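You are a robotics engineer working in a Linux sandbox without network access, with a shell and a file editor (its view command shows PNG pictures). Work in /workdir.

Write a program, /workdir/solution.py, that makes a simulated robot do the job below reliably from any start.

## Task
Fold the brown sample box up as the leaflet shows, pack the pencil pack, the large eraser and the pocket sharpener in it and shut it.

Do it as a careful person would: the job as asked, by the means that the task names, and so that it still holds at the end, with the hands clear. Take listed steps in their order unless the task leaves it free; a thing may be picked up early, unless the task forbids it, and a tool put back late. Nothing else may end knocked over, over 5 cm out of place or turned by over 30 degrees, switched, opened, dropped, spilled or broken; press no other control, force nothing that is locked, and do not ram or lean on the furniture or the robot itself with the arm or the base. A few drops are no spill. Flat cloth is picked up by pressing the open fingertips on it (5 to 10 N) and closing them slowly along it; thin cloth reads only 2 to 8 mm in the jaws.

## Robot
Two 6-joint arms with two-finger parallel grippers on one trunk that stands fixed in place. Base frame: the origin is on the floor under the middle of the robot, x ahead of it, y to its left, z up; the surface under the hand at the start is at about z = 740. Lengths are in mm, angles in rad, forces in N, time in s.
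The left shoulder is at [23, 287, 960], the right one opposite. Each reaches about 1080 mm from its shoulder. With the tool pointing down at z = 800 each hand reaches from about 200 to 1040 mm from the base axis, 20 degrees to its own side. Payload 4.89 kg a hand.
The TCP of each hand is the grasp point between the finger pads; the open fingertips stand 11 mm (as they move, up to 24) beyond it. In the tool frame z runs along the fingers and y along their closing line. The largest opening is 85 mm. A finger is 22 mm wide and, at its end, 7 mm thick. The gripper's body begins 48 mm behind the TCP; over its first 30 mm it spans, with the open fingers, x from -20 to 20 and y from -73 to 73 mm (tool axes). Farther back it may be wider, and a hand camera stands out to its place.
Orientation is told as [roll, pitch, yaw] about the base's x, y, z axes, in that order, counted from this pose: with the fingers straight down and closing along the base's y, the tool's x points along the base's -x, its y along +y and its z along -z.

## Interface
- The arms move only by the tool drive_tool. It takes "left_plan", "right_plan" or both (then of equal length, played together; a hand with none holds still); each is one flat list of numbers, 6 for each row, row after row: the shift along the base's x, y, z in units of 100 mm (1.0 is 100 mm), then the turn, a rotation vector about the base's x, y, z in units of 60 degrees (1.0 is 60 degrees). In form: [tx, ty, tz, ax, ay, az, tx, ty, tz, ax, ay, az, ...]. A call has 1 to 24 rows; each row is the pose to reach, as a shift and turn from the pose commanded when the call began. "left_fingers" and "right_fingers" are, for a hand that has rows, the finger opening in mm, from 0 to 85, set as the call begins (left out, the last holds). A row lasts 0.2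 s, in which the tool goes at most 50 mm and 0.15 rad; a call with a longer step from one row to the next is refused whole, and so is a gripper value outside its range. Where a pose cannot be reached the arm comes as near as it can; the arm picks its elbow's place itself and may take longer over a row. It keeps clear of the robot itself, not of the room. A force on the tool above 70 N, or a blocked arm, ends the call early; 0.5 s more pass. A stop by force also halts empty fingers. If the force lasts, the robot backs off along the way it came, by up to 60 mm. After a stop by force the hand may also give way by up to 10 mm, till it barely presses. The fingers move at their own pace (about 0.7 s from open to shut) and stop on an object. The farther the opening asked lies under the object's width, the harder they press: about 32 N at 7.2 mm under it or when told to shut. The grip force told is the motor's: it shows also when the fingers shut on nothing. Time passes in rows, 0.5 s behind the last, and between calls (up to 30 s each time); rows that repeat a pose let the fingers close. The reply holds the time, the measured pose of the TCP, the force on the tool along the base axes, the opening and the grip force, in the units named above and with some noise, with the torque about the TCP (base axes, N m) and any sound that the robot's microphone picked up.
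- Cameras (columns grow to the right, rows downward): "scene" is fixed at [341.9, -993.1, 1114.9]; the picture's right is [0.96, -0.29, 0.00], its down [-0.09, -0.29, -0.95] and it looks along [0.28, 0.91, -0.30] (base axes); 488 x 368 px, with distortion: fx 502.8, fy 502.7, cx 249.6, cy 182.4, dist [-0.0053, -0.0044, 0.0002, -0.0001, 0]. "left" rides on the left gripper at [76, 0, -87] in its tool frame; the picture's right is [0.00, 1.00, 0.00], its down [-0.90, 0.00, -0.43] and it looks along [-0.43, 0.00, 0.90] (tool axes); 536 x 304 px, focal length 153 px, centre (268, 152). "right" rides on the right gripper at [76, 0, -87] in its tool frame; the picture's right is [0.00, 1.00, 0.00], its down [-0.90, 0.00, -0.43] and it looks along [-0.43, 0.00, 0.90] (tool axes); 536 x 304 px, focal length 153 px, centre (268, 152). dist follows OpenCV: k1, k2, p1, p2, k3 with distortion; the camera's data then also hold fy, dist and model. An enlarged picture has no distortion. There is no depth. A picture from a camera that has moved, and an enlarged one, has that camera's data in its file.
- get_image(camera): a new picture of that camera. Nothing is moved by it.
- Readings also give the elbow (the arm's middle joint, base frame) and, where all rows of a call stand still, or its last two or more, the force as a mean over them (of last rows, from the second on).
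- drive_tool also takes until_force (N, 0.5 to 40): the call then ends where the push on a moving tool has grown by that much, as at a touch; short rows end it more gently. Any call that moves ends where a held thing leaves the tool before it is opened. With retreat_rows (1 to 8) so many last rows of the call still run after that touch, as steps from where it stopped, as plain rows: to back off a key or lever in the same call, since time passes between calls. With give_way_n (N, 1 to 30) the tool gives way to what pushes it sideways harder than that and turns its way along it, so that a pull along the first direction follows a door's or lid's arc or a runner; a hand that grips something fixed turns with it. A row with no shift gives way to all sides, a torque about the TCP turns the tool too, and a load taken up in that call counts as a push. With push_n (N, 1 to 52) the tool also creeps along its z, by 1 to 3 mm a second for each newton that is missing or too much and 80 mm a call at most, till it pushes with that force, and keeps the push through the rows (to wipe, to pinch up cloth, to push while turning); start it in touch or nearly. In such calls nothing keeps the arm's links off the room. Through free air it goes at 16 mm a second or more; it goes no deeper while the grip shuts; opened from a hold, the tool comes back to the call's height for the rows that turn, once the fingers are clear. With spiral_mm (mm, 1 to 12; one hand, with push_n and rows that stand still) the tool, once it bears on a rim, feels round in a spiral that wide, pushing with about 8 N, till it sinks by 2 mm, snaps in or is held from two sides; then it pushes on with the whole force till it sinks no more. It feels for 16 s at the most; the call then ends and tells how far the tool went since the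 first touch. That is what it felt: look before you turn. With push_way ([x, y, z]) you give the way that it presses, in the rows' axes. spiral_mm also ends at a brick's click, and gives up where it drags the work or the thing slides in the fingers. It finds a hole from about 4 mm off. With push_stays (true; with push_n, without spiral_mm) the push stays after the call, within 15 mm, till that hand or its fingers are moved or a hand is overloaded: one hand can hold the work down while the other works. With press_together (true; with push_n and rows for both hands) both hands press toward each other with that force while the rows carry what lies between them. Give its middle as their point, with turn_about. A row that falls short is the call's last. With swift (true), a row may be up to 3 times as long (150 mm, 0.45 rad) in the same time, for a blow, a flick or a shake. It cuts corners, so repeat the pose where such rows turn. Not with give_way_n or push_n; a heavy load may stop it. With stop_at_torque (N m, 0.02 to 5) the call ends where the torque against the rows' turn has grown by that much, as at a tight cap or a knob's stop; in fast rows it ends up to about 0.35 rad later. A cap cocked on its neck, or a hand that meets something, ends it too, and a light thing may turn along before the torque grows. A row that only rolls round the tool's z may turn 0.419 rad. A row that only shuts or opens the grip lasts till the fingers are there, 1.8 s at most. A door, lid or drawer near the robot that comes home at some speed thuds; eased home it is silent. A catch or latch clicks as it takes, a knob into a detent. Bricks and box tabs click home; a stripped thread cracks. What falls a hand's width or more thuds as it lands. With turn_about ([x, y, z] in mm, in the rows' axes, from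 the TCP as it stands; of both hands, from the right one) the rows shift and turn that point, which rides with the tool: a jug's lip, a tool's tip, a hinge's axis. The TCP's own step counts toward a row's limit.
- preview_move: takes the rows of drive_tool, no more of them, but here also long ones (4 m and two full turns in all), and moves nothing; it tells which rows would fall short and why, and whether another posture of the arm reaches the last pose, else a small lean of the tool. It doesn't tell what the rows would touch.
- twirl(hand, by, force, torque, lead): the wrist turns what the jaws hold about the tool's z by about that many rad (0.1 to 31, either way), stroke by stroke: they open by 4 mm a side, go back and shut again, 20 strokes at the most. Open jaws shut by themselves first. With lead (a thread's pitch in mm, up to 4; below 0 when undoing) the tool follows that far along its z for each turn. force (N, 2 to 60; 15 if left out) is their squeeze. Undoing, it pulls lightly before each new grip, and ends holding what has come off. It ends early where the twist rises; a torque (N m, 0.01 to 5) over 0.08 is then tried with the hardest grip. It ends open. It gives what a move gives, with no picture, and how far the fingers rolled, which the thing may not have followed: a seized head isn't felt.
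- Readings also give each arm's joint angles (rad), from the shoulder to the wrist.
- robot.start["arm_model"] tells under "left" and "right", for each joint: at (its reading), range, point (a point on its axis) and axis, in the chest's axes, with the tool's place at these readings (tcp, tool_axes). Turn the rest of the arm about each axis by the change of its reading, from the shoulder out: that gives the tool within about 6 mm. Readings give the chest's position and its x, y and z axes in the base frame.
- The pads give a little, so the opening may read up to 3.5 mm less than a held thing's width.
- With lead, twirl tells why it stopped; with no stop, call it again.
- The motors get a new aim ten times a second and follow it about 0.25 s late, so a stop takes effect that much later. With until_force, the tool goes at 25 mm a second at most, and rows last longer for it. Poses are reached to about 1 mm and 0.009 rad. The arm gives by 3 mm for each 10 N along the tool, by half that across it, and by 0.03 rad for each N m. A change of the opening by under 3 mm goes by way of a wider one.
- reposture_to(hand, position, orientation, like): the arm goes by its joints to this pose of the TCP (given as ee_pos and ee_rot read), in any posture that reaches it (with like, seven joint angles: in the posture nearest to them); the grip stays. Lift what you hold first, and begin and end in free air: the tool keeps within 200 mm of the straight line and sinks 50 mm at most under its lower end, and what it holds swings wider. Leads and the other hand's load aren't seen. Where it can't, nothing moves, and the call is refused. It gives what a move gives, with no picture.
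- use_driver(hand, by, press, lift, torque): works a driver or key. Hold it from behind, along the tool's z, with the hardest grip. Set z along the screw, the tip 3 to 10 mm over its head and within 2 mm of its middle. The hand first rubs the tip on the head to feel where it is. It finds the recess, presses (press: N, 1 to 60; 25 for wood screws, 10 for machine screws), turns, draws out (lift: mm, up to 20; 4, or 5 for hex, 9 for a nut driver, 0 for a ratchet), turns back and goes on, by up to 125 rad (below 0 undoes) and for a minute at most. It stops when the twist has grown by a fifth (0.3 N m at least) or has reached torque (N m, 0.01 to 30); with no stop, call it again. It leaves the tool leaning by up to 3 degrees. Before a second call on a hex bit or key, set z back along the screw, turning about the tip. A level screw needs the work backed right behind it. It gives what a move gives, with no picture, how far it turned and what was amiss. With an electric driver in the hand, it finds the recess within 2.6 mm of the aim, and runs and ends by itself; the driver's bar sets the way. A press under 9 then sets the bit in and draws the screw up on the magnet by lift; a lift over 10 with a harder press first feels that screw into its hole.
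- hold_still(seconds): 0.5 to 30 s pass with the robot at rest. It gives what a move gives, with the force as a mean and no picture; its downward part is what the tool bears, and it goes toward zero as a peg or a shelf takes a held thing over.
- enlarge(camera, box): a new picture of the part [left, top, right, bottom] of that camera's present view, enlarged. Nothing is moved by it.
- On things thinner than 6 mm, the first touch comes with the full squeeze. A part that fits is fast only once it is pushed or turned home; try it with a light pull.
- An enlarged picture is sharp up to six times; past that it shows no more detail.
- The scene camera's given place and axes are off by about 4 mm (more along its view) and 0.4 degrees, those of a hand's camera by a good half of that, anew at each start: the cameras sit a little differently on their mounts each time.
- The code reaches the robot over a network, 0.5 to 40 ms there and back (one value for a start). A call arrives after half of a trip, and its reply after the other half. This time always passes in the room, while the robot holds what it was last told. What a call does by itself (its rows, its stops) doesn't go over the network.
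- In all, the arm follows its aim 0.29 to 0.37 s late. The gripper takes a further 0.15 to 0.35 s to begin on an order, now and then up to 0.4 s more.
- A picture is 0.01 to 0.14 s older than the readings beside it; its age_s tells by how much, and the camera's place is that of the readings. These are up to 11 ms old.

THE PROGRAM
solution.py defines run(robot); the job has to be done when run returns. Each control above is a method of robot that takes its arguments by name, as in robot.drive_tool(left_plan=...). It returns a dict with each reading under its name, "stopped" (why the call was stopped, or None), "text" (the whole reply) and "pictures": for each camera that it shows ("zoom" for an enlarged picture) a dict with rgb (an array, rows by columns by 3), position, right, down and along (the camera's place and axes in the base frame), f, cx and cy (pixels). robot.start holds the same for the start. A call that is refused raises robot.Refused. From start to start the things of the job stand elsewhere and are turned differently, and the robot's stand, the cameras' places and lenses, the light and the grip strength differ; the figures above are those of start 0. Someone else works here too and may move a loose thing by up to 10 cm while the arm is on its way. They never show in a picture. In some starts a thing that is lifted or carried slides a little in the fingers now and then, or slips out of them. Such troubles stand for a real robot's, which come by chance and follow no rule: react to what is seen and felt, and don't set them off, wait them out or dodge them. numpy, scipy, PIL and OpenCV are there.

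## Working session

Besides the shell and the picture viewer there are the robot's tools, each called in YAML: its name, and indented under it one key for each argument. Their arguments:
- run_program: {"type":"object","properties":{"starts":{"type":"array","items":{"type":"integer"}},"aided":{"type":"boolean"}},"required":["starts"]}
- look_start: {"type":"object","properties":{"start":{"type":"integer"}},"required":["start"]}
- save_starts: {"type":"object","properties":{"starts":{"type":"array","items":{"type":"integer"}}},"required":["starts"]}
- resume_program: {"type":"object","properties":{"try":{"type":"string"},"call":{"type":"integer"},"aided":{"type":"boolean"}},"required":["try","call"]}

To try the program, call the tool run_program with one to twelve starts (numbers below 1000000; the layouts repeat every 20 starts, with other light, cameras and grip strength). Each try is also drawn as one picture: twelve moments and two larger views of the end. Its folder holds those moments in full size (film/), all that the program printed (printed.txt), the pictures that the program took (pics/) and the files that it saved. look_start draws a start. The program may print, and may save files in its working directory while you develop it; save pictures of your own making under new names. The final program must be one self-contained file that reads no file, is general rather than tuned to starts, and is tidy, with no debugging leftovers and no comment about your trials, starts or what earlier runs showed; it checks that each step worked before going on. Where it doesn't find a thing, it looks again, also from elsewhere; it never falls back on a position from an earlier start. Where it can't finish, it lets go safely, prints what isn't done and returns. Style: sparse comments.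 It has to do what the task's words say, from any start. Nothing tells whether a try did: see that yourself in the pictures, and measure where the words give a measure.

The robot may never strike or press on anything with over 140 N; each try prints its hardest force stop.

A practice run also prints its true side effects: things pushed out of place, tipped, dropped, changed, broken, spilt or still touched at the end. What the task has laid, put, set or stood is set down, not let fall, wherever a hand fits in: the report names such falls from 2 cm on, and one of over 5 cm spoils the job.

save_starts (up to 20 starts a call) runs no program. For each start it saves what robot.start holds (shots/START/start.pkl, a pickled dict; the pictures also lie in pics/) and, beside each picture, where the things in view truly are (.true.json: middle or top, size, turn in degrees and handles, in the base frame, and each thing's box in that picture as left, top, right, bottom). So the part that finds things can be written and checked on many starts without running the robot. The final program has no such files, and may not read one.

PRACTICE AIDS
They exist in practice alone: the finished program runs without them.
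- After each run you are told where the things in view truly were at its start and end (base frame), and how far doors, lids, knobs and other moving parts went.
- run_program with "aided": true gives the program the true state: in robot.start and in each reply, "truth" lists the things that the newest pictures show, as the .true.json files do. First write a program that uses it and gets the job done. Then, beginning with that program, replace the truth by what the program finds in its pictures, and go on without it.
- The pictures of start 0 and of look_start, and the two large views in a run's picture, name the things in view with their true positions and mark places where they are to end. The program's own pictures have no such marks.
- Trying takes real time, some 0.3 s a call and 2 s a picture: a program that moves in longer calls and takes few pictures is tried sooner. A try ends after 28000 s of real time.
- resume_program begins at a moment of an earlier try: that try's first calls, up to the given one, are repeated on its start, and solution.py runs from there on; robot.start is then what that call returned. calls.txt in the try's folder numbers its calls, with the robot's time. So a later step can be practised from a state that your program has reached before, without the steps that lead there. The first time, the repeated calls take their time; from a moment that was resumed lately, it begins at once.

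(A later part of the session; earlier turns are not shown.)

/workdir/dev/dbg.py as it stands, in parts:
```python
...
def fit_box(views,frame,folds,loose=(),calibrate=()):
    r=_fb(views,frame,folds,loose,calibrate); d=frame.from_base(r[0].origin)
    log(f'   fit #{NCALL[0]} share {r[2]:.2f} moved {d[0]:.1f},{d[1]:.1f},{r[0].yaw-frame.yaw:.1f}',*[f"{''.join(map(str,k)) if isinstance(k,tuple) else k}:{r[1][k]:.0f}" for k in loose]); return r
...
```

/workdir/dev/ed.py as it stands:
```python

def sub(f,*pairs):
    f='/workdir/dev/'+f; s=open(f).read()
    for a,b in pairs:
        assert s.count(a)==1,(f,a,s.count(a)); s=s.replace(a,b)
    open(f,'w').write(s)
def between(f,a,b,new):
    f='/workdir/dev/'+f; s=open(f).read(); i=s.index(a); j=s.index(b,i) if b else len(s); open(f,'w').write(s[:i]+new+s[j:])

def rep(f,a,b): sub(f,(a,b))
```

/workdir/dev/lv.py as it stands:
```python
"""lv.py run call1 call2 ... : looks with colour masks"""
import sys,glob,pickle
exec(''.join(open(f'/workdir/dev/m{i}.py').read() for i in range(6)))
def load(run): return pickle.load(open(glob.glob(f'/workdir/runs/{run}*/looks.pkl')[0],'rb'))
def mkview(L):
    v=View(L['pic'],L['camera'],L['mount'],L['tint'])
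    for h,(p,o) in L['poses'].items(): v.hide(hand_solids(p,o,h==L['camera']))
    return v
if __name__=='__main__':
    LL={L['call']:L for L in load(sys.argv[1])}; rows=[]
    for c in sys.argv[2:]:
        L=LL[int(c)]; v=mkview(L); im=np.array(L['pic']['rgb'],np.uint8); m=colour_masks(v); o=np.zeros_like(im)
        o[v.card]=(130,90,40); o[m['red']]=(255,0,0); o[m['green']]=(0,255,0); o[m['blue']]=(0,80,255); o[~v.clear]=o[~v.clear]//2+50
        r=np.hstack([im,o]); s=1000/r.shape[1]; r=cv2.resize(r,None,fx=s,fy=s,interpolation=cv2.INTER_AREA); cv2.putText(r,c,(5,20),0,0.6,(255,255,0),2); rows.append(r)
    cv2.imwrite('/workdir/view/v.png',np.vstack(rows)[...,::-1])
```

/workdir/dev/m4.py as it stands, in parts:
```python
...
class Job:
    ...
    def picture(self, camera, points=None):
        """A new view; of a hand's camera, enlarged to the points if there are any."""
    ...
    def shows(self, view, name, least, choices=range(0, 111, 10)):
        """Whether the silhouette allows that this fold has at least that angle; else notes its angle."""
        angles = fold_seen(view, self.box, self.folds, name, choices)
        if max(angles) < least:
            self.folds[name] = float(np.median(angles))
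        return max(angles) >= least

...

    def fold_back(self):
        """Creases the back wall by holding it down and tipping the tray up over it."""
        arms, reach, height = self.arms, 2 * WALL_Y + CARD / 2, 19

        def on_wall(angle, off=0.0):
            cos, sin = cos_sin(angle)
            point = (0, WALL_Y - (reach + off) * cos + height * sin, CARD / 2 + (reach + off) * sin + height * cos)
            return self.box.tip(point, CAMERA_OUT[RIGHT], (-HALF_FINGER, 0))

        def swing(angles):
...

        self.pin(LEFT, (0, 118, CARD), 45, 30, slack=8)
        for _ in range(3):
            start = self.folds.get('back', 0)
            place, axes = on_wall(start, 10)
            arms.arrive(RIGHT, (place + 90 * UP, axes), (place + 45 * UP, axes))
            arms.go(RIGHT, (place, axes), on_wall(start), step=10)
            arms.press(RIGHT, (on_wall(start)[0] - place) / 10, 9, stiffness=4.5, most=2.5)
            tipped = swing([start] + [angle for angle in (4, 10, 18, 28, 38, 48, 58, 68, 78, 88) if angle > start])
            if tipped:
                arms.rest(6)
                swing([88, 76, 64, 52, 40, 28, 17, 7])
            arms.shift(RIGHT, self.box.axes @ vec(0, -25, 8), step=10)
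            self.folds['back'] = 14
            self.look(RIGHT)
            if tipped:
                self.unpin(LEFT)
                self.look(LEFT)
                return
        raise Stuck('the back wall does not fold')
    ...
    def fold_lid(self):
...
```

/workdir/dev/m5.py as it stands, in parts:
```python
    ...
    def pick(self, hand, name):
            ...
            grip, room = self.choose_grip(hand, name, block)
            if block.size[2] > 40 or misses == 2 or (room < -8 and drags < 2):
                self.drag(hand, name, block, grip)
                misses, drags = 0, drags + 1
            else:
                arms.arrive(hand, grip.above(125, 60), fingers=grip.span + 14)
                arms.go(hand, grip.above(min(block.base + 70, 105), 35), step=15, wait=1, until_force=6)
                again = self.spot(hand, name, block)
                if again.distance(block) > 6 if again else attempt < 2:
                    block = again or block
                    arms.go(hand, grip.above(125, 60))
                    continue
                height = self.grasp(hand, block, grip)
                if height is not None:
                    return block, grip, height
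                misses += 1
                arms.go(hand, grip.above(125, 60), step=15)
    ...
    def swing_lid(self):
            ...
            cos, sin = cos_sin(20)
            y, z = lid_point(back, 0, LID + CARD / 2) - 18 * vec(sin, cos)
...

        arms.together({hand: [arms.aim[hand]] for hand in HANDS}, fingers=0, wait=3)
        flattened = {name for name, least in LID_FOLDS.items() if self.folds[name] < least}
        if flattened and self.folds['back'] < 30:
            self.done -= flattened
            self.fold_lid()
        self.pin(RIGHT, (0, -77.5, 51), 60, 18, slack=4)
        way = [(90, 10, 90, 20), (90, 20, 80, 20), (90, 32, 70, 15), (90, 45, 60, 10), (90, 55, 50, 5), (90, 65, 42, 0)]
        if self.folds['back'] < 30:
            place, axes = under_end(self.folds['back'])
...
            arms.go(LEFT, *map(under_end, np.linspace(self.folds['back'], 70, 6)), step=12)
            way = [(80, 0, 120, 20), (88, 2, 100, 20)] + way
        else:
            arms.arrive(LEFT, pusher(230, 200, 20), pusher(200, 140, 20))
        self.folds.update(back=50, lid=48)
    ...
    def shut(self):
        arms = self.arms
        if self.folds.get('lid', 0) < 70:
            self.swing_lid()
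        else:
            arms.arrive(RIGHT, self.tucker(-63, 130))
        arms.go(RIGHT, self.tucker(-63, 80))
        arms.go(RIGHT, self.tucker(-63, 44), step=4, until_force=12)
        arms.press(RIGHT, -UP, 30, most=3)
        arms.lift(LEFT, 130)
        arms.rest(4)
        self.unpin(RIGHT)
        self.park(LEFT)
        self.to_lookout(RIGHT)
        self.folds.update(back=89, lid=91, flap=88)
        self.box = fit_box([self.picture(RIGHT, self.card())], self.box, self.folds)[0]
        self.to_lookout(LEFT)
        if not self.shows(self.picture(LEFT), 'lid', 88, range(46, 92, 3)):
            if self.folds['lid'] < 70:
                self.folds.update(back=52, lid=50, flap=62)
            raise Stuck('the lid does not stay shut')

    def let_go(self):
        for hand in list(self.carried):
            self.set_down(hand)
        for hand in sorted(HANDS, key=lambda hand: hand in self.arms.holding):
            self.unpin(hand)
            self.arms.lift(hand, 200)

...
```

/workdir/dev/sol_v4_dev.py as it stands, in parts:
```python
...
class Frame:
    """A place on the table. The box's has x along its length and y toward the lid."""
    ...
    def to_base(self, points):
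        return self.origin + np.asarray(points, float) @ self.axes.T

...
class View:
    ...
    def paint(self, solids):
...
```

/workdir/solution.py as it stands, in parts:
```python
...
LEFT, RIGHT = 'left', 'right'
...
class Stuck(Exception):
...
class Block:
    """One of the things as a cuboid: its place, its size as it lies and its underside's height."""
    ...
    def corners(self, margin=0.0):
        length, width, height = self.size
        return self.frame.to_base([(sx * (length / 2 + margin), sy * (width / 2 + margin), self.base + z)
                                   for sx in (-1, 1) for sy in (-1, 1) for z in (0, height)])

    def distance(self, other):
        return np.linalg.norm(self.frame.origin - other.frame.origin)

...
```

```bash
cd /workdir; awk '/step 10/,0' runs/062*/log.txt | grep -vE "press:|lift:|park" | sed -E 's/<[a-z_]+:[0-9]+//; s/ r\([^)]*\)F\([^)]*\)//; s/ (fw|iw|lbe|lfe|rbe|rfe|ls|rs|wt)=[0-9]+//g; s/^#//' | cut -c1-118
```

```text
=== step 10 shut () call 476
477 t911 swing_lid:1281  L(0.1,238.9,269.7)F(0,-1,0) R(-40.6,-324.2,272.2)F(0,-1,-0) B-0.3,-1.0,-0.8 
479 t916 arrive:549  R(0.4,193.7,62.8)F(-1,1,-0) B-0.3,-1.0,-0.8 
480 t920 pin:764 STOP R(0.5,193.0,5.6)F(0,0,2) B-0.3,-1.0,-0.8 bw=0 lid=-0 
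486 t927 to_lookout:689  L(1.7,329.5,270.8)F(0,0,0) B-0.3,-1.0,-0.8 
   fit #487 share 1.00 moved 0.7,0.2,0.1 back:-0 wing1:88 wing-1:92 flap:26
   look left B-1.1,-1.3,-0.8 llw=91 lf=27 rlw=88
488 t931 arrive:549  L(-2.1,337.2,10.5)F(0,-0,-0) B-1.1,-1.3,-0.8 
489 t934 fold_panel:839  L(-0.3,289.9,29.5)F(-0,5,-2) B-1.1,-1.3,-0.8 lf=98 
491 t939 fold_panel:841  L(0.4,315.5,91.0)F(-1,0,-1) B-1.1,-1.3,-0.8 lf=53 
492 t942 to_lookout:689  L(-0.3,332.8,270.9)F(0,0,-0) B-1.1,-1.3,-0.8 
   fit #493 share 0.99 moved 0.2,-0.4,-0.1 back:-0 wing1:89 wing-1:91 flap:53
   look left B-1.2,-0.8,-0.8 llw=91 lf=53 rlw=88
   seen flap [50]
494 t945 unpin:780  R(-2.5,192.5,27.0)F(-0,-0,0) B-2.2,-1.0,+0.2 
496 t949 to_lookout:689  R(-0.2,-131.0,270.7)F(-0,0,0) B-2.2,-1.0,+0.2 
497 t952 to_lookout:689  L(-0.3,241.7,270.9)F(0,-1,1) B-2.2,-1.0,+0.2 
   fit #498 share 0.99 moved -1.3,0.0,0.0 back:1 wing1:89 wing-1:92 flap:53
   look left B-0.9,-1.0,+0.2 llw=91 lf=53 rlw=88
499 t955 arrive:549  R(-2.3,-74.5,110.7)F(-0,1,-1) B-0.9,-1.0,+0.2 
500 t958 pin:764 STOP R(0.1,-75.0,55.8)F(1,-1,3) B-0.9,-1.0,+0.2 
504 t962 to_lookout:689  L(-0.8,241.9,270.5)F(0,-1,-1) B-0.9,-1.0,+0.2 
   fit #505 share 0.99 moved -0.0,-0.5,0.0 back:1 wing1:89 wing-1:92 flap:53
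   look left B-0.9,-0.4,+0.2 bw=1 lf=53
506 t966 arrive:549  L(-1.9,320.2,7.6)F(-1,-0,1) B-0.9,-0.4,+0.2 
508 t973 swing_lid:1292  L(-0.3,156.2,172.5)F(1,2,4) B+0.6,-5.3,-0.8 lid=52 lf=-10 
509 t974 swing_lid:1298  L(-0.4,123.2,165.2)F(0,2,3) B+0.5,-4.3,-0.8 lid=77 lf=-23 
510 t976 swing_lid:1298  L(-0.7,95.2,146.4)F(-1,1,0) B+0.5,-4.3,-0.8 bw=35 lid=70 lf=-6 
511 t977 swing_lid:1298  L(-0.7,78.0,135.6)F(-0,0,0) B+0.5,-4.3,-0.8 bw=43 
512 t978 swing_lid:1298  L(-0.0,71.4,129.2)F(-5,14,19) B+0.5,-4.3,-0.8 bw=45 lid=73 
513 t980 swing_lid:1298  L(2.7,68.4,127.2)F(-6,33,46) B+1.7,-6.2,-0.8 bw=47 
FAIL Stuck('the lid catches on the box')
519 t991 to_lookout:689  R(-0.7,-130.8,268.8)F(1,-0,0) B+0.3,-2.3,+0.2 
   fit #520 share 0.56 moved 0.4,-0.1,0.4 back:44 wing1:89 wing-1:96 flap:53 lid:47
   fit #521 share 0.72 moved 0.1,1.1,-0.4 back:29 wing1:89 wing-1:91 flap:67 lid:50
   fit #521 share 0.49 moved 1.1,-3.2,-1.1 back:46 wing1:94 wing-1:85 flap:53 lid:46
   look right B-0.2,-3.3,+0.2 llw=91 lid=37 lf=-4 rlw=88
=== step 10 shut () call 521
522 t994 swing_lid:1281  L(-37.7,378.4,269.6)F(-0,-0,0) R(-1.2,-131.9,268.9)F(0,0,0) B-0.2,-3.3,+0.2 
523 t997 arrive:549  R(-1.8,-71.3,111.1)F(0,0,0) B-0.2,-3.3,+0.2 
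524 t1000 pin:764 STOP R(0.3,-75.0,55.9)F(-1,0,2) B-0.3,-2.3,+0.2 
527 t1004 to_lookout:689  L(-2.0,238.3,269.4)F(-1,-0,-0) B-0.3,-2.3,+0.2 
   fit #528 share 0.37 moved 0.1,-1.9,0.4 back:27 wing1:89 wing-1:91 flap:67 lid:53
   fit #529 share 0.43 moved 0.6,0.0,-0.4 back:40 wing1:89 wing-1:92 flap:69 lid:64
   fit #529 share 0.28 moved -9.2,3.4,-2.2 back:25 wing1:91 wing-1:82 flap:76 lid:58
530 t1008 to_lookout:689  L(-59.9,329.2,299.2)F(0,-0,-0) B-0.3,-2.3,+0.2 
   fit #531 share 0.53 moved 0.8,-1.0,0.3 back:22 wing1:89 wing-1:91 flap:67 lid:57
   fit #532 share 0.56 moved -1.1,-0.1,0.0 back:37 wing1:89 wing-1:91 flap:67 lid:50
   fit #532 share 0.54 moved 3.1,14.0,2.9 back:34 wing1:89 wing-1:92 flap:59 lid:44
   look left B+0.0,-1.2,-0.1 bw=13 lid=36 lf=-4
533 t1013 arrive:549  L(1.2,210.3,136.3)F(1,0,0) B+0.0,-1.2,-0.1 
534 t1017 swing_lid:1298  L(2.1,77.6,135.4)F(-1,1,0) B+0.0,-1.2,-0.1 
535 t1018 swing_lid:1298  L(1.4,66.4,121.4)F(1,-1,0) B+0.0,-1.2,-0.1 
536 t1020 swing_lid:1298  L(0.8,56.5,106.3)F(0,-0,0) B+0.0,-1.2,-0.1 
537 t1021 swing_lid:1298  L(-0.5,51.2,90.2)F(-0,0,0) B+0.0,-1.2,-0.1 
538 t1022 swing_lid:1298  L(-0.8,52.2,78.8)F(-0,0,0) B+0.0,-1.2,-0.1 
539 t1023 swing_lid:1298  L(0.1,55.3,68.4)F(0,0,-0) B+0.0,-1.2,-0.1 
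540 t1027 swing_lid:1303  R(-0.4,-111.9,82.1)F(0,0,0) B+0.0,-1.2,-0.1 
541 t1030 swing_lid:1304  R(0.1,-80.2,56.8)F(0,-1,-0) B+0.0,-1.2,-0.1 
542 t1031 swing_lid:1306  L(0.5,53.4,64.5)F(-0,-0,1) B+0.0,-1.2,-0.1 
543 t1032 swing_lid:1306  L(0.4,52.4,60.1)F(-0,-1,-0) B+0.0,-1.2,-0.1 
544 t1033 swing_lid:1306  L(-0.0,51.5,57.5)F(-0,-1,-0) B+0.0,-1.2,-0.1 
545 t1034 swing_lid:1306  L(-0.0,51.8,55.1)F(1,0,-0) B+0.0,-1.2,-0.1 
546 t1036 swing_lid:1307  R(0.2,-120.8,74.7)F(0,-0,0) B+0.0,-1.2,-0.1 
547 t1038 swing_lid:1308  L(0.8,50.7,50.5)F(-0,-0,0) B+0.0,-1.2,-0.1 
548 t1038 shut:1316  R(0.4,-73.6,77.9)F(0,1,-1) B+0.0,-1.2,-0.1 
549 t1041 shut:1317 STOP R(0.7,-74.6,51.8)F(1,1,3) B+0.0,-1.2,-0.1 
559 t1060 to_lookout:689  R(-0.3,-128.8,270.5)F(-0,-0,0) B+0.1,-2.2,-0.1 
   fit #560 share 0.60 moved -0.1,-0.2,-0.1
561 t1062 to_lookout:689  L(-0.1,238.5,270.9)F(0,-0,-0) B+0.2,-2.0,-0.1 
   seen lid [85, 88, 91]
END B+0.2,-2.0,-0.1 bw=13 llw=91 lid=36 lf=-4 rlw=88
```

```bash
cd /workdir; for f in runs/05[3468]_*/log.txt; do grep -q "^END.*lid=9" $f && echo -n "$(grep 'fit #' $f | tail -1 | awk '{print $4}') "; done; echo; python3 - <<'E'
import sys; sys.path.insert(0,'dev')
from lv import *
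for f in sorted(glob.glob('runs/05[468]_*/looks.pkl'))+['runs/062_start17/looks.pkl']:
    Ls=pickle.load(open(f,'rb'))[-2:]
    if Ls[-1]['folds'].get('lid',0)<70: continue
    F=Frame(*Ls[-1]['box']); out=[]
    for L in Ls:
        v=mkview(L); b,_,s=fit_box([v],F,L['folds']); shut=v.paint([F.to_base([(x,y,z) for x in(-121,121) for y in(-89,89) for z in (0,58)])])
        near=v.paint([F.to_base([(x,y,z) for x in(-150,150) for y in(-130,330) for z in (0,60)])])
        out.append(f"{s:.2f} {(v.card&v.clear&near&~shut).sum()/shut.sum():.3f}")
    print(f[5:16],*out,sep=' | ')
E
```

```text
0.99 1.00 0.99 1.00 0.98 1.00 1.00 1.00 0.99 1.00 0.83 0.96 1.00 0.99 0.97 1.00 1.00 
054_start10 | 0.99 0.000 | 0.95 0.000
054_start11 | 1.00 0.000 | 0.69 0.000
054_start12 | 0.98 0.000 | 0.52 0.000
054_start13 | 0.99 0.000 | 1.00 0.000
054_start14 | 1.00 0.000 | 1.00 0.000
054_start16 | 1.00 0.000 | 0.94 0.000
054_start17 | 0.99 0.000 | 1.00 0.000
054_start18 | 1.00 0.000 | 0.71 0.006
056_start19 | 0.82 0.000 | 0.61 0.001
056_start61 | 0.96 0.000 | 0.91 0.000
056_start67 | 1.00 0.000 | 0.64 0.000
056_start68 | 0.99 0.000 | 0.91 0.000
058_start62 | 0.97 0.003 | 0.99 0.000
058_start65 | 1.00 0.000 | 1.00 0.000
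058_start74 | 1.00 0.000 | 0.99 0.000
062_start17 | 0.60 0.857 | 0.69 0.685
```

```bash
cd /workdir/dev; python3 - <<'E'
from ed import rep as sub, between
between('m5.py',"        if not self.shows(self.picture(LEFT), 'lid'","\n    def let_go","""        view = self.picture(LEFT)
        if not self.shows(view, 'lid', 88, range(46, 92, 3)) and self.folds['lid'] >= 70:
            raise Stuck('the lid is not quite down')
        if self.folds['lid'] < 70 or self.card_sticks_out(view):
            self.folds.update(back=52, lid=50, flap=62)
            raise Stuck('the lid does not stay shut')

    def card_sticks_out(self, view):
        shut, near = (view.paint([Block(*self.box.to_base((0, y, 0))[:2], self.box.yaw, size).corners()])
                      for y, size in ((0, (242, 178, 58)), (100, (300, 460, 60))))
        return (view.card & view.clear & near & ~shut).sum() > 0.06 * shut.sum()
""")
sub('m5.py','again.distance(block) > 6 if','again.distance(block) > 10 if')
sub('m5.py',"""            self.fold_lid()
""","""            self.fold_lid()
        if self.folds['back'] < 4:
            self.fold_back(most=38)
""")
sub('m4.py','def fold_back(self):','def fold_back(self, most=88):')
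sub('m4.py',"""swing([start] + [angle for angle in (4, 10, 18, 28, 38, 48, 58, 68, 78, 88) if angle > start])""","""swing([start] + [angle for angle in (4, 10, *range(18, most + 1, 10)) if angle > start])""")
sub('m4.py',"swing([88, 76, 64, 52, 40, 28, 17, 7])","swing(np.linspace(most, 7, most // 11))")
E
cd ..; dev/B 054_start17 7 10; echo "stage({'sharpener':[((150,220,10),0),((60,200,0),-1)]})" >> solution.py
```

```text
/workdir/runs/054_start17 call 258
```

resume_program:
  try: "054_start17"
  call: 258
  aided: true

```text
start 17: the program ran to its end; ended at 946 s after 262 calls; force stops 0; side effects: none; picture: runs/063_start17/film.png
truly, at the start (base frame, mm): brown sample box middle [562.0, 1.0, 741.0], turned -8.0 degrees; pencil pack middle [548.0, -368.0, 748.0], turned -6.0 degrees; brown sample box inside top [562.0, 2.0, 743.0], turned -8.0 degrees; large eraser middle [387.0, 268.0, 748.0], turned -108.0 degrees; pocket sharpener middle [708.0, 373.0, 749.0], turned -161.0 degrees; brown sample box inner wall middle [541.0, -158.0, 741.0], turned to -0.0 degrees (shut 90.0, open 0.0); brown sample box right front ear middle [685.0, -124.0, 741.0], turned to -0.0 degrees (shut 90.0, open 0.0); brown sample box lid flap middle [602.0, 300.0, 741.0], turned to 0.0 degrees (shut 90.0, open 0.0); brown sample box wall top middle [545.0, -131.0, 741.0], turned to -0.0 degrees (shut 90.0, open 0.0); brown sample box front wall middle [548.0, -104.0, 741.0], turned to -0.0 degrees (shut 90.0, open 0.0); brown sample box left lid wing middle [463.0, 225.0, 741.0], turned to 0.0 degrees (shut 90.0, open 0.0); brown sample box lid middle [589.0, 205.0, 741.0], turned to 0.0 degrees (shut 90.0, open 0.0); brown sample box right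 side middle [699.0, -18.0, 741.0], turned to 0.0 degrees (shut 90.0, open 0.0); brown sample box back wall middle [576.0, 105.0, 741.0], turned to -0.0 degrees (shut 90.0, open 0.0); brown sample box left back ear middle [439.0, 123.0, 741.0], turned to 0.0 degrees (shut 90.0, open 0.0); brown sample box right lid wing middle [717.0, 191.0, 741.0], turned to 0.0 degrees (shut 90.0, open 0.0)
truly, at the end (base frame, mm): brown sample box middle [567.0, -8.0, 741.0], turned -8.0 degrees; pencil pack middle [573.0, 37.0, 751.0], turned -8.0 degrees; brown sample box inside top [567.0, -7.0, 743.0], turned -8.0 degrees; large eraser middle [520.0, -14.0, 751.0], turned -98.0 degrees; pocket sharpener middle [586.0, -13.0, 752.0], turned 82.0 degrees; brown sample box lid flap middle [600.0, 235.0, 879.0], turned to -4.0 degrees (shut 90.0, open 0.0); brown sample box lid middle [591.0, 170.0, 809.0], turned to 35.2 degrees (shut 90.0, open 0.0); brown sample box left lid wing middle [481.0, 173.0, 823.0], turned to 91.2 degrees (shut 90.0, open 0.0); brown sample box right lid wing middle [699.0, 144.0, 823.0], turned to 87.8 degrees (shut 90.0, open 0.0); brown sample box wall top middle [556.0, -86.0, 790.0], turned to 84.5 degrees (shut 90.0, open 0.0); brown sample box front wall middle [555.0, -89.0, 766.0], turned to 89.4 degrees (shut 90.0, open 0.0); brown sample box inner wall middle [556.0, -82.0, 767.0], turned to 94.6 degrees (shut 90.0, open 0.0); brown sample box left front ear middle [472.0, -74.0, 766.0], turned to 89.6 degrees (shut 90.0, open 0.0); brown sample box back wall middle [581.0, 96.0, 747.0], turned to 12.6 degrees (shut 90.0, open 0.0); brown sample box right side middle [680.0, -24.0, 766.0], turned to 89.0 degrees (shut 90.0, open 0.0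); brown sample box left side middle [453.0, 7.0, 766.0], turned to 89.0 degrees (shut 90.0, open 0.0)
truly, parts that move: brown sample box inner wall turns from 90 (shut) to 0 (open) degrees: -0 at the start, -0 to 98.5 on the way, 94.6 at the end; brown sample box right front ear turns from 90 (shut) to 0 (open) degrees: -0 at the start, -0 to 90.8 on the way, 89.6 at the end; brown sample box lid flap turns from 90 (shut) to 0 (open) degrees: 0 at the start, -23.2 to 102.8 on the way, -4 at the end; brown sample box wall top turns from 90 (shut) to 0 (open) degrees: -0 at the start, -0 to 84.5 on the way, 84.5 at the end; brown sample box front wall turns from 90 (shut) to 0 (open) degrees: -0 at the start, -0 to 90.6 on the way, 89.4 at the end; brown sample box left lid wing turns from 90 (shut) to 0 (open) degrees: 0 at the start, 0 to 91.3 on the way, 91.2 at the end; brown sample box lid turns from 90 (shut) to 0 (open) degrees: 0 at the start, -1.7 to 77.6 on the way, 35.2 at the end; brown sample box right side turns from 90 (shut) to 0 (open) degrees: 0 at the start, 0 to 89 on the way, 89 at the end
Stopped: the lid does not stay shut. Not done: shutting the lid
```

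```bash
cd /workdir; dev/P 063 | grep -v "^grasp:....  *[LR].*w[34][0-9]\.. B" | awk '/step 9/,0' | head -20; dev/S 063; awk '/step 10/,0' runs/063*/log.txt | grep -E "swing|look |fit " | sed -E 's/<[a-z_]+:[0-9]+//; s/ [rl]\([^)]*\)F\([^)]*\)//; s/ (fw|iw|lbe|lfe|rbe|rfe|ls|rs|wt)=[0-9]+//g; s/^#//' | cut -c1-100 | tail -n +8 | head -20
```

```text
=== step 9 pack sharpener call 297
sharpener 92.0 389.1 18 48 32 18 0 err -0.4 -0.6 9.0 0
sharpener 92.4 389.3 18 48 32 18 0 err -0.8 -0.6 9.0 0
 DROPPED staged 150 220 10 0
lift:585 STOP L 92.5 389.4 18.0 F 0 1 -1 w21.3 B-0.3 -0.9 -0.5 stopped in row 2 left hand : the held thing 
 fit #310 0.99 0.1 0.5 -0.0  flap:58
sharpener 92.6 391.2 23 48 32 18 0 err -2.2 -1.4 9.0 -4
sharpener 91.7 390.2 19 48 32 18 0 err -0.8 -1.0 9.0 0
sharpener 91.4 389.9 18 48 32 18 0 err -0.4 -0.9 9.0 0
set_down:1189 STOP L 60.9 199.5 4.0 F -0 -1 1 w31.6 B-0.3 -1.4 -0.5 bw=0 
 DROPPED staged 60 200 0 -1
 fit #332 0.99 -0.4 -5.8 0.2  flap:27
sharpener 62.1 201.1 -2 48 32 18 4 err -1.7 -1.2 13.0 -4
sharpener 60.3 200.6 -8 48 32 18 4 err 0.3 -0.8 13.0 0
sharpener 60.1 200.2 172 48 32 18 4 err -0.4 0.5 13.0 0
set_down:1189 STOP L 20.2 -22.3 5.4 F 0 0 0 w31.8 B-0.3 -0.7 -0.7 
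sharpener 18.9 -24.6 84 48 32 18 3 err 1.2 0.2 12.0 -1
 fit #352 0.99 0.3 -0.1 0.0  flap:27
=== step 10 shut call 352
## 063_start17 293 lines; FAIL Stuck('the lid catches on the box')
FAIL Stuck('the lid does not stay shut')
FAIL Stuck('the lid does not stay shut')
END B+0.1,-1.2,-0.6 bw=13 fw=89 iw=95 lfe=90 llw=91 ls=89 lid=35 lf=-4 rlw=88 rs=89 wt=84
  calls/maxF 7:15/2 8:15/2 9:41/4 10:132/33
   fit #379 share 0.99 moved 0.5,0.1,0.2 back:-1 wing1:89 wing-1:93 flap:58
   look right B-0.6,-1.8,-0.8 llw=91 lf=58 rlw=88
381 t706 fold_back:1002  R(-0.0,-95.4,18.6)F(-0,-6,-0) B-0.6,-1.8,-0.8 
386 t712 swing:991  R(0.2,-93.2,30.5)F(1,-8,0) B-0.7,-1.0,-0.8/4 bw=4 
387 t713 swing:991  R(-0.0,-88.9,48.3)F(2,-6,-0) B+0.1,-1.0,-0.8/10 bw=10 
388 t714 swing:991  R(0.3,-80.9,70.4)F(1,-5,2) B-0.3,-0.8,-0.8/19 bw=18 
389 t716 swing:991  R(0.3,-66.5,95.6)F(0,-4,2) B-0.1,-0.9,-0.8/29 bw=29 
390 t718 swing:991  R(0.1,-47.7,118.2)F(2,-4,2) B-0.3,-0.9,-0.8/39 bw=39 
392 t726 swing:991  R(-0.0,-74.4,81.8)F(-0,-9,3) B-0.6,-1.1,-0.8/23 bw=23 
393 t729 swing:991  R(-0.0,-90.7,40.0)F(-1,-9,2) B+0.1,-0.4,-0.8/7 bw=7 
394 t730 fold_back:1008  R(0.7,-114.6,46.8)F(-0,0,-0) B+0.3,-0.7,-0.8 bw=-0 
   fit #396 share 0.99 moved 0.4,1.0,0.0 back:-1 wing1:88 wing-1:93 flap:58
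   look right B-0.1,-1.7,-0.9 llw=91 lf=57 rlw=88
   fit #400 share 1.00 moved -0.2,-0.9,-0.3 back:1 wing1:89 wing-1:92 flap:58
   look left B+0.1,-0.8,-0.6 llw=91 lf=57 rlw=88
402 t748 pin:764 STOP R(0.2,-73.6,56.1)F(0,-0,3) B+0.1,-0.8,-0.6 
   fit #406 share 0.99 moved -0.2,-0.1,0.0 back:1 wing1:89 wing-1:92 flap:58
   look left B+0.2,-0.7,-0.6 bw=1 lf=57
407 t755 arrive:549  L(-0.3,319.7,7.1)F(-1,0,-1) B+0.2,-0.7,-0.6 
409 t761 swing_lid:1294  L(0.1,157.1,171.7)F(-0,1,3) B+0.8,-4.7,-0.6 lid=52 lf=-9 
```

```bash
cd /workdir; cat dev/B; wc -l dev/m*.py dev/dbg.py; cat dev/m5.py
```

```text
#!/usr/bin/env python3
"""B [upto] | B run step [upto] | B final"""
import sys,glob,pickle
src=''.join(open(f'/workdir/dev/m{i}.py').read() for i in range(6)); a=sys.argv[1:]
if a!=['final']:
    state,frm,upto=None,0,99
    if len(a)==1: upto=int(a[0])
    if len(a)>=2:
        d=glob.glob(f'/workdir/runs/{a[0]}*')[0]; frm=int(a[1].rstrip('r')); state=open(f'{d}/state{a[1]}.pkl','rb').read(); upto=int(a[2]) if len(a)>2 else 99
        print(d,'call',pickle.loads(state)['call'])
    src+=open('/workdir/dev/dbg.py').read()+f'\nFROM,UPTO,STATE={frm},{upto},{state!r}\n'
compile(src,'s','exec'); open('/workdir/solution.py','w').write(src)
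  150 dev/m0.py
  197 dev/m1.py
  107 dev/m2.py
  132 dev/m3.py
  455 dev/m4.py
  338 dev/m5.py
  132 dev/dbg.py
 1511 total
    # ------------------------------------------------------------ packing

    def floor_at(self, x, y):
        """Height of the box's floor, its open lid or the table."""
        along, across, _ = self.box.from_base((x, y, TABLE))
        if abs(along) > SIDE_X or not -WALL_Y < across < FLAP_Y:
            return 0.0
        return CARD + max(across - WALL_Y, 0) * np.tan(np.radians(self.folds.get('back', 0)))

    def neighbours(self, name):
        return [thing for key, thing in self.things.items() if thing and key != name]

    def find(self, view, name, near, within):
        wall = self.box.to_base((0, 3.5 - WALL_Y, 0))
        on_wall = [Block(*wall[:2], self.box.yaw, (2 * SIDE_X, 10, height)) for height in (18, 35, 52)]
        return find_block(view, name, near, within, self.floor_at, self.neighbours(name) + on_wall)

    def obstacles(self, name):
        """Points along the edges of the card and of the other things' tops."""
        outlines = [slab[len(slab) // 2:] for slab in slabs_of(self.card())]
        outlines += [thing.corners()[[1, 3, 7, 5]] for thing in self.neighbours(name)]
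        return np.vstack([np.linspace(a, b, 25) for outline in outlines for a, b in zip(outline, np.roll(outline, 1, 0))])

    def spot(self, hand, name, near):
        """The thing as this hand's camera sees it close to where it should be, or None."""
        view = self.picture(hand, near.corners(35))
        return self.find(view, name, near.frame.origin, 0.5 * near.size[0] + 90)

    def search(self, hand, name):
        """Looks for the thing in the present view, then from the lookouts, then with the other cameras."""
        for camera, spot in ((hand, None), (hand, 0), (hand, 1), (hand, 3), (other(hand), 0), ('scene', None), (hand, 2)):
            if spot is not None:
                self.park(other(camera))
                self.to_lookout(camera, spot)
            block = self.find(self.picture(camera), name, self.box.origin, 850)
            if camera == other(hand):
                self.park(camera)
            if block:
                return block
        if self.draw_back():
            return self.search(hand, name)
        raise Stuck(f'the {name} is not found')

    def under_flap(self, block):
        corners = self.box.from_base(block.corners())
        return np.abs(corners[:, 0]).min() < 115 and corners[:, 1].min() < FLAP_Y + 30 and corners[:, 1].max() > FLAP_Y + 8

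    def draw_back(self):
        """Pulls the box off what its lid covers; only once, onto the place where the blank's front lay."""
        if 'drawn back' in self.done:
            return False
        self.done.add('drawn back')
        self.park(LEFT)
        above, *way = (self.box.tip((0, y, z), CAMERA_OUT[RIGHT])
                       for y, z in ((-50, 130), (-50, 30), (-121, 30), (-112, 30), (-112, 130)))
        self.arms.arrive(RIGHT, above, fingers=0, wait=3)
        self.arms.go(RIGHT, *way, step=10)
        self.move_box(Frame(*self.box.to_base((0, -60, 0))[:2], self.box.yaw))
        self.look(RIGHT)
        self.park(RIGHT)
        return True

    def room(self, obstacles, grip, base):
        """How far the open fingers of this grip stay from the obstacles."""
        points = grip.from_base(obstacles) - (base + 2 + grip.dip) * UP
        x, y, z = (points[points[:, 2] > 2] @ rot_y(grip.lean)).T
        deep = np.interp(z, (35, 80, 95), (11, 20, 95))
        wide = grip.span / 2 + 7 + np.interp(z, (5, 9, 35, 45, 58, 75), (7, 12, 13, 27, 39, 45))
        return np.maximum(np.abs(x) - deep, np.abs(y) - wide).min(initial=99)

    def choose_grip(self, hand, name, block):
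        """The plainest grip that has room enough, and its room."""
        (length, width, _), obstacles = block.size, self.obstacles(name)
        usual, options = -20 * OWN_SIDE[hand], []
        holds = [(0, width, side * min(length / 2 - 14, 20)) for side in (0, -1, 1)]
        for quarter, span, along in holds + [(90, length, 0)] * (length < 70):
            yaw = usual + wrap(block.frame.yaw + quarter - usual, 180)
            for lean in (0, -25, 25):
                grip = Grip(block.frame.to_base((along, 0, 0)), yaw, span, lean)
                room = min(self.room(obstacles, grip, block.base), 5)
                options.append((room - 0.05 * abs(along) - 0.02 * quarter - 0.12 * abs(lean), grip, room))
        return max(options, key=lambda option: option[0])[1:]

    def drag(self, hand, name, block, grip):
        """With the fingertips on its top, draws the thing toward more room; one that stands tall tips over."""
        arms, obstacles, top = self.arms, self.obstacles(name), block.base + block.size[2]
        shifts = [block.frame.axes @ vec(x, y, 0) for x, y in ((0, 35), (0, -35), (35, 0), (-35, 0))]
        shift = max(shifts[:2 if block.size[2] > 40 else 4],
                    key=lambda by: self.room(obstacles, grip.moved(grip.origin + by), block.base))
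        arms.go(hand, grip.above(115, 55), fingers=0, wait=3)
        if not arms.go(hand, grip.above(top + 25, 12), grip.above(top), grip.above(top - 25), step=5, until_force=4):
            arms.shift(hand, shift, step=3, push_n=5)
        arms.shift(hand, grip.above(60, 28)[0] - grip.above(0)[0], step=15)

    def grasp(self, hand, block, grip):
        """Goes down round the thing and grips it. Returns the height it was gripped at, or None."""
        arms, low = self.arms, block.base + 2.5 + tip_reach(grip.span) - 24
        arms.go(hand, grip.above(low), step=5, until_force=6)
        reached = grip.tip_of(arms.pose(hand))[2] - grip.dip
        if reached > low + block.size[2] + 8:
            return None
        if reached > low + 3:
            low = reached + 3.5
            arms.go(hand, grip.above(low))
        arms.go(hand, fingers=grip.span - 11, wait=5)
        if abs(arms.opening(hand) - grip.span + 1) > 4:
            arms.go(hand, fingers=grip.span + 14, wait=4)
            return None
        self.carried[hand] = arms.opening(hand)
        return low

    def pick(self, hand, name):
        """Returns the thing as it lay, the grip and its height."""
        arms, block, misses, drags = self.arms, self.things[name], 0, 0
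        for attempt in range(9):
            block = block or self.search(hand, name)
            if self.under_flap(block):
                self.draw_back()
            grip, _ = self.choose_grip(hand, name, block)
            arms.lift(hand, 150)
            arms.arrive(hand, grip.tip((0, 0, 190)), grip.tip((0, 0, 135)), fingers=85, wait=1)
            self.things[name] = block = self.spot(hand, name, block)
            if not block or (self.under_flap(block) and self.draw_back()):
                continue
            grip, room = self.choose_grip(hand, name, block)
            if block.size[2] > 40 or misses == 2 or (room < -8 and drags < 2):
                self.drag(hand, name, block, grip)
                misses, drags = 0, drags + 1
            else:
                arms.arrive(hand, grip.above(125, 60), fingers=grip.span + 14)
                arms.go(hand, grip.above(min(block.base + 70, 105), 35), step=15, wait=1, until_force=6)
                again = self.spot(hand, name, block)
                if again.distance(block) > 10 if again else attempt < 2:
                    block = again or block
                    arms.go(hand, grip.above(125, 60))
                    continue
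                height = self.grasp(hand, block, grip)
                if height is not None:
                    return block, grip, height
                misses += 1
                arms.go(hand, grip.above(125, 60), step=15)
            self.look(hand)
        raise Stuck(f'the {name} cannot be gripped')

    def set_down(self, hand, highest=np.inf):
        """Lowers the carried thing till it touches, and lets it go unless that is too high up."""
        arms = self.arms
        arms.shift(hand, -UP * (self.box.tip_of(arms.aim[hand])[2] + 10), step=4, until_force=7)
        if self.box.tip_of(arms.pose(hand))[2] > highest:
            return False
        arms.go(hand, fingers=min(self.carried.pop(hand) + 10, 85), wait=4)
        arms.shift(hand, 40 * UP, step=10)
        return True

    def low_way(self, name, size, stations, hang):
        """Poses through these grips that keep a carried thing of this size just over what lies below."""
        obstacles, way = self.obstacles(name), []
        for start, end in zip(stations, stations[1:]):
            count = int(np.linalg.norm(end.origin - start.origin) / 18 + abs(end.yaw - start.yaw) / 20) + 2
            for place in np.linspace((start.x, start.y, start.yaw), (end.x, end.y, end.yaw), count):
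                grip = start.moved(place, place[2])
                x, y, z = np.abs(grip.from_base(obstacles)).T
                gap = np.maximum(x - size[0] / 2 - 12, y - size[1] / 2 - 20).clip(0)
                under = max((z - 1.5 * gap).max(), self.floor_at(grip.x, grip.y) + 8, 18)
                way.append(grip.above(hang + under + 15))
        return way

    def carry(self, hand, name, goal):
        """Takes the thing to its place in the box. Returns where it should now be and whether it was set down."""
        arms = self.arms
        block, grip, height = self.pick(hand, name)
        offset, hang = grip.from_base(block.frame.origin) * (1, 0, 0), height - block.base
        usual = -60 if hand == LEFT else 20
        yaw = usual + wrap(self.box.yaw + goal[2] - usual, 180)
        drawn_out = self.box.axes[:, 1] if self.under_flap(block) else grip.axes[:, 0] * np.sign(grip.lean)
        start = grip.moved(grip.origin + 45 * drawn_out)
        target = grip.moved(self.box.to_base((*goal[:2], 0)) - rot_z(yaw) @ offset, yaw)
        between_ears = [grip.moved(self.box.to_base((0, y, 0)), yaw) for y in (150, 50)
                        if hand == LEFT and self.box.from_base(start.origin)[1] > y + 50]
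        size = np.abs(grip.from_base(block.corners())).max(0) * 2
        way = self.low_way(name, size, [start, *between_ears, target], hang)

        for poses, step in (([grip.above(height + 8), start.above(height + 14)], 6), (way[:1], 25), (way[1:], 25)):
            arrived = arms.go(hand, *poses, step=step, wait=1)
            if not arrived:
                arms.rest(1)
            if arms.opening(hand) < self.carried[hand] - 5:
                del self.carried[hand]
                return None, False
        if arrived and self.set_down(hand, highest=hang + 35):
            return Block(*target.to_base(offset)[:2], yaw + block.frame.yaw - grip.yaw, block.size, CARD), True
        # It met a wall: back to where it lay, for a fresh look and a fresh grip.
        arms.lift(hand, 140)
        arms.go(hand, start.above(116), step=20)
        self.set_down(hand)
        return block, False

    def inside(self, block):
        """Whether it lies in the tray, out of the way of the lid, its wings and its flap."""
        corners = self.box.from_base(block.corners())
        return ((-106, -66, 0) < corners).all() and (corners < (106, 76, 44)).all()

    def pack(self, name, hand, goal):
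        arms = self.arms
        self.park(other(hand))
        for _ in range(8):
            try:
                expected, set_down = self.carry(hand, name, goal)
            except Stuck as trouble:
                if hand in self.carried or not (self.things[name] and self.inside(self.things[name])):
                    raise
                print(f'The {name} is left in the box as it lies: {trouble}.')
                return
            arms.lift(hand, 160)
            arms.go(hand, fingers=85, wait=2)
            block = expected and self.spot(hand, name, expected)
            self.look(hand)
            self.things[name] = block = block or self.search(hand, name)
            if set_down and self.inside(block):
                return
        raise Stuck(f'the {name} is not in its place')

    # ------------------------------------------------------------ shutting

    def tucker(self, y, z):
        return self.box.tip((0, y, z), CAMERA_OUT[RIGHT], (-HALF_FINGER, 0))

    def swing_lid(self):
        """The left hand brings the lid over while the right one holds the tray, then tucks the flap in."""
        arms, tucker = self.arms, self.tucker

        def pusher(y, z, lean):
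            return self.box.tip((0, y, z), rot_x(-lean) @ CAMERA_OUT[LEFT], (-HALF_FINGER, 0))

        def under_end(back):
            cos, sin = cos_sin(20)
            y, z = lid_point(back, 0, LID + CARD / 2) - 18 * vec(sin, cos)
            return pusher(y, max(z, 11), 20)

        arms.together({hand: [arms.aim[hand]] for hand in HANDS}, fingers=0, wait=3)
        flattened = {name for name, least in LID_FOLDS.items() if self.folds[name] < least}
        if flattened and self.folds['back'] < 30:
            self.done -= flattened
            self.fold_lid()
        if self.folds['back'] < 4:
            self.fold_back(most=38)
        self.pin(RIGHT, (0, -77.5, 51), 60, 18, slack=4)
        way = [(90, 10, 90, 20), (90, 20, 80, 20), (90, 32, 70, 15), (90, 45, 60, 10), (90, 55, 50, 5), (90, 65, 42, 0)]
        if self.folds['back'] < 30:
            place, axes = under_end(self.folds['back'])
            behind = place + self.box.axes @ vec(0, 30, 0)
            arms.arrive(LEFT, (behind + self.box.axes @ vec(0, 40, 110), axes), (behind, axes))
            arms.go(LEFT, *map(under_end, np.linspace(self.folds['back'], 70, 6)), step=12)
            way = [(80, 0, 120, 20), (88, 2, 100, 20)] + way
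        else:
            arms.arrive(LEFT, pusher(230, 200, 20), pusher(200, 140, 20))
        self.folds.update(back=50, lid=48)
        for back, lid, along, lean in way:
            if not arms.go(LEFT, pusher(*lid_point(back, lid, along), lean), step=8) or arms.load(LEFT) > 25:
                raise Stuck('the lid catches on the box')

        place, axes = arms.aim[RIGHT]
        del arms.holding[RIGHT]
        arms.go(RIGHT, (place + 10 * UP, axes), self.box.tip((0, -125, 65), rot_x(60)), tucker(-125, 80), tucker(-102, 82))
        arms.go(RIGHT, *[tucker(y, z) for y, z in ((-92, 72), (-85, 65), (-77, 60), (-70, 56.5))], step=4)
        for lid, gap in ((69, 0), (73, -1), (76, -2), (79, -2)):
            arms.go(LEFT, pusher(*lid_point(90, lid, 42, gap), 0), step=4)
        arms.go(RIGHT, tucker(-80, 58), tucker(-110, 75), step=5)
        arms.go(LEFT, *[pusher(*lid_point(90, lid, 42, -1.5), 0) for lid in (83, 87)], step=3)

    def shut(self):
        arms = self.arms
        if self.folds.get('lid', 0) < 70:
            self.swing_lid()
        else:
            arms.arrive(RIGHT, self.tucker(-63, 130))
        arms.go(RIGHT, self.tucker(-63, 80))
        arms.go(RIGHT, self.tucker(-63, 44), step=4, until_force=12)
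        arms.press(RIGHT, -UP, 30, most=3)
        arms.lift(LEFT, 130)
        arms.rest(4)
        self.unpin(RIGHT)
        self.park(LEFT)
        self.to_lookout(RIGHT)
        self.folds.update(back=89, lid=91, flap=88)
        self.box = fit_box([self.picture(RIGHT, self.card())], self.box, self.folds)[0]
        self.to_lookout(LEFT)
        view = self.picture(LEFT)
        if not self.shows(view, 'lid', 88, range(46, 92, 3)) and self.folds['lid'] >= 70:
            raise Stuck('the lid is not quite down')
        if self.folds['lid'] < 70 or self.card_sticks_out(view):
            self.folds.update(back=52, lid=50, flap=62)
            raise Stuck('the lid does not stay shut')

    def card_sticks_out(self, view):
        shut, near = (view.paint([Block(*self.box.to_base((0, y, 0))[:2], self.box.yaw, size).corners()])
                      for y, size in ((0, (242, 178, 58)), (100, (300, 460, 60))))
        return (view.card & view.clear & near & ~shut).sum() > 0.06 * shut.sum()

    def let_go(self):
        for hand in list(self.carried):
            self.set_down(hand)
        for hand in sorted(HANDS, key=lambda hand: hand in self.arms.holding):
            self.unpin(hand)
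            self.arms.lift(hand, 200)

    def persist(self, step):
        for tries_left in (2, 1, 0):
            try:
                return step()
            except Stuck:
                if not tries_left or not self.things:
                    raise
            self.let_go()
            for hand in HANDS:
                self.park(hand)
            self.look(RIGHT)


def run(robot):
    job = Job(robot)
    steps = [('finding the box', job.find_box),
             ('folding the sides', job.fold_sides),
             ('folding the ears', job.fold_ears),
             ('folding and locking the front wall', job.fold_front),
             ('folding the back wall', job.fold_back),
             ("folding the lid's wings and flap", job.fold_lid),
             ('packing the pencil pack', lambda: job.pack('pencil pack', RIGHT, (0, 42, 0))),
             ('packing the eraser', lambda: job.pack('eraser', LEFT, (-45, -22, 90))),
             ('packing the sharpener', lambda: job.pack('sharpener', LEFT, (20, -22, 90))),
             ('shutting the lid', job.shut)]
    for number, (_, step) in enumerate(steps):
        try:
            job.persist(step)
        except (Stuck, robot.Refused) as trouble:
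            print(f'Stopped: {trouble}. Not done:', '; '.join(name for name, _ in steps[number:]))
            break
    job.let_go()
```

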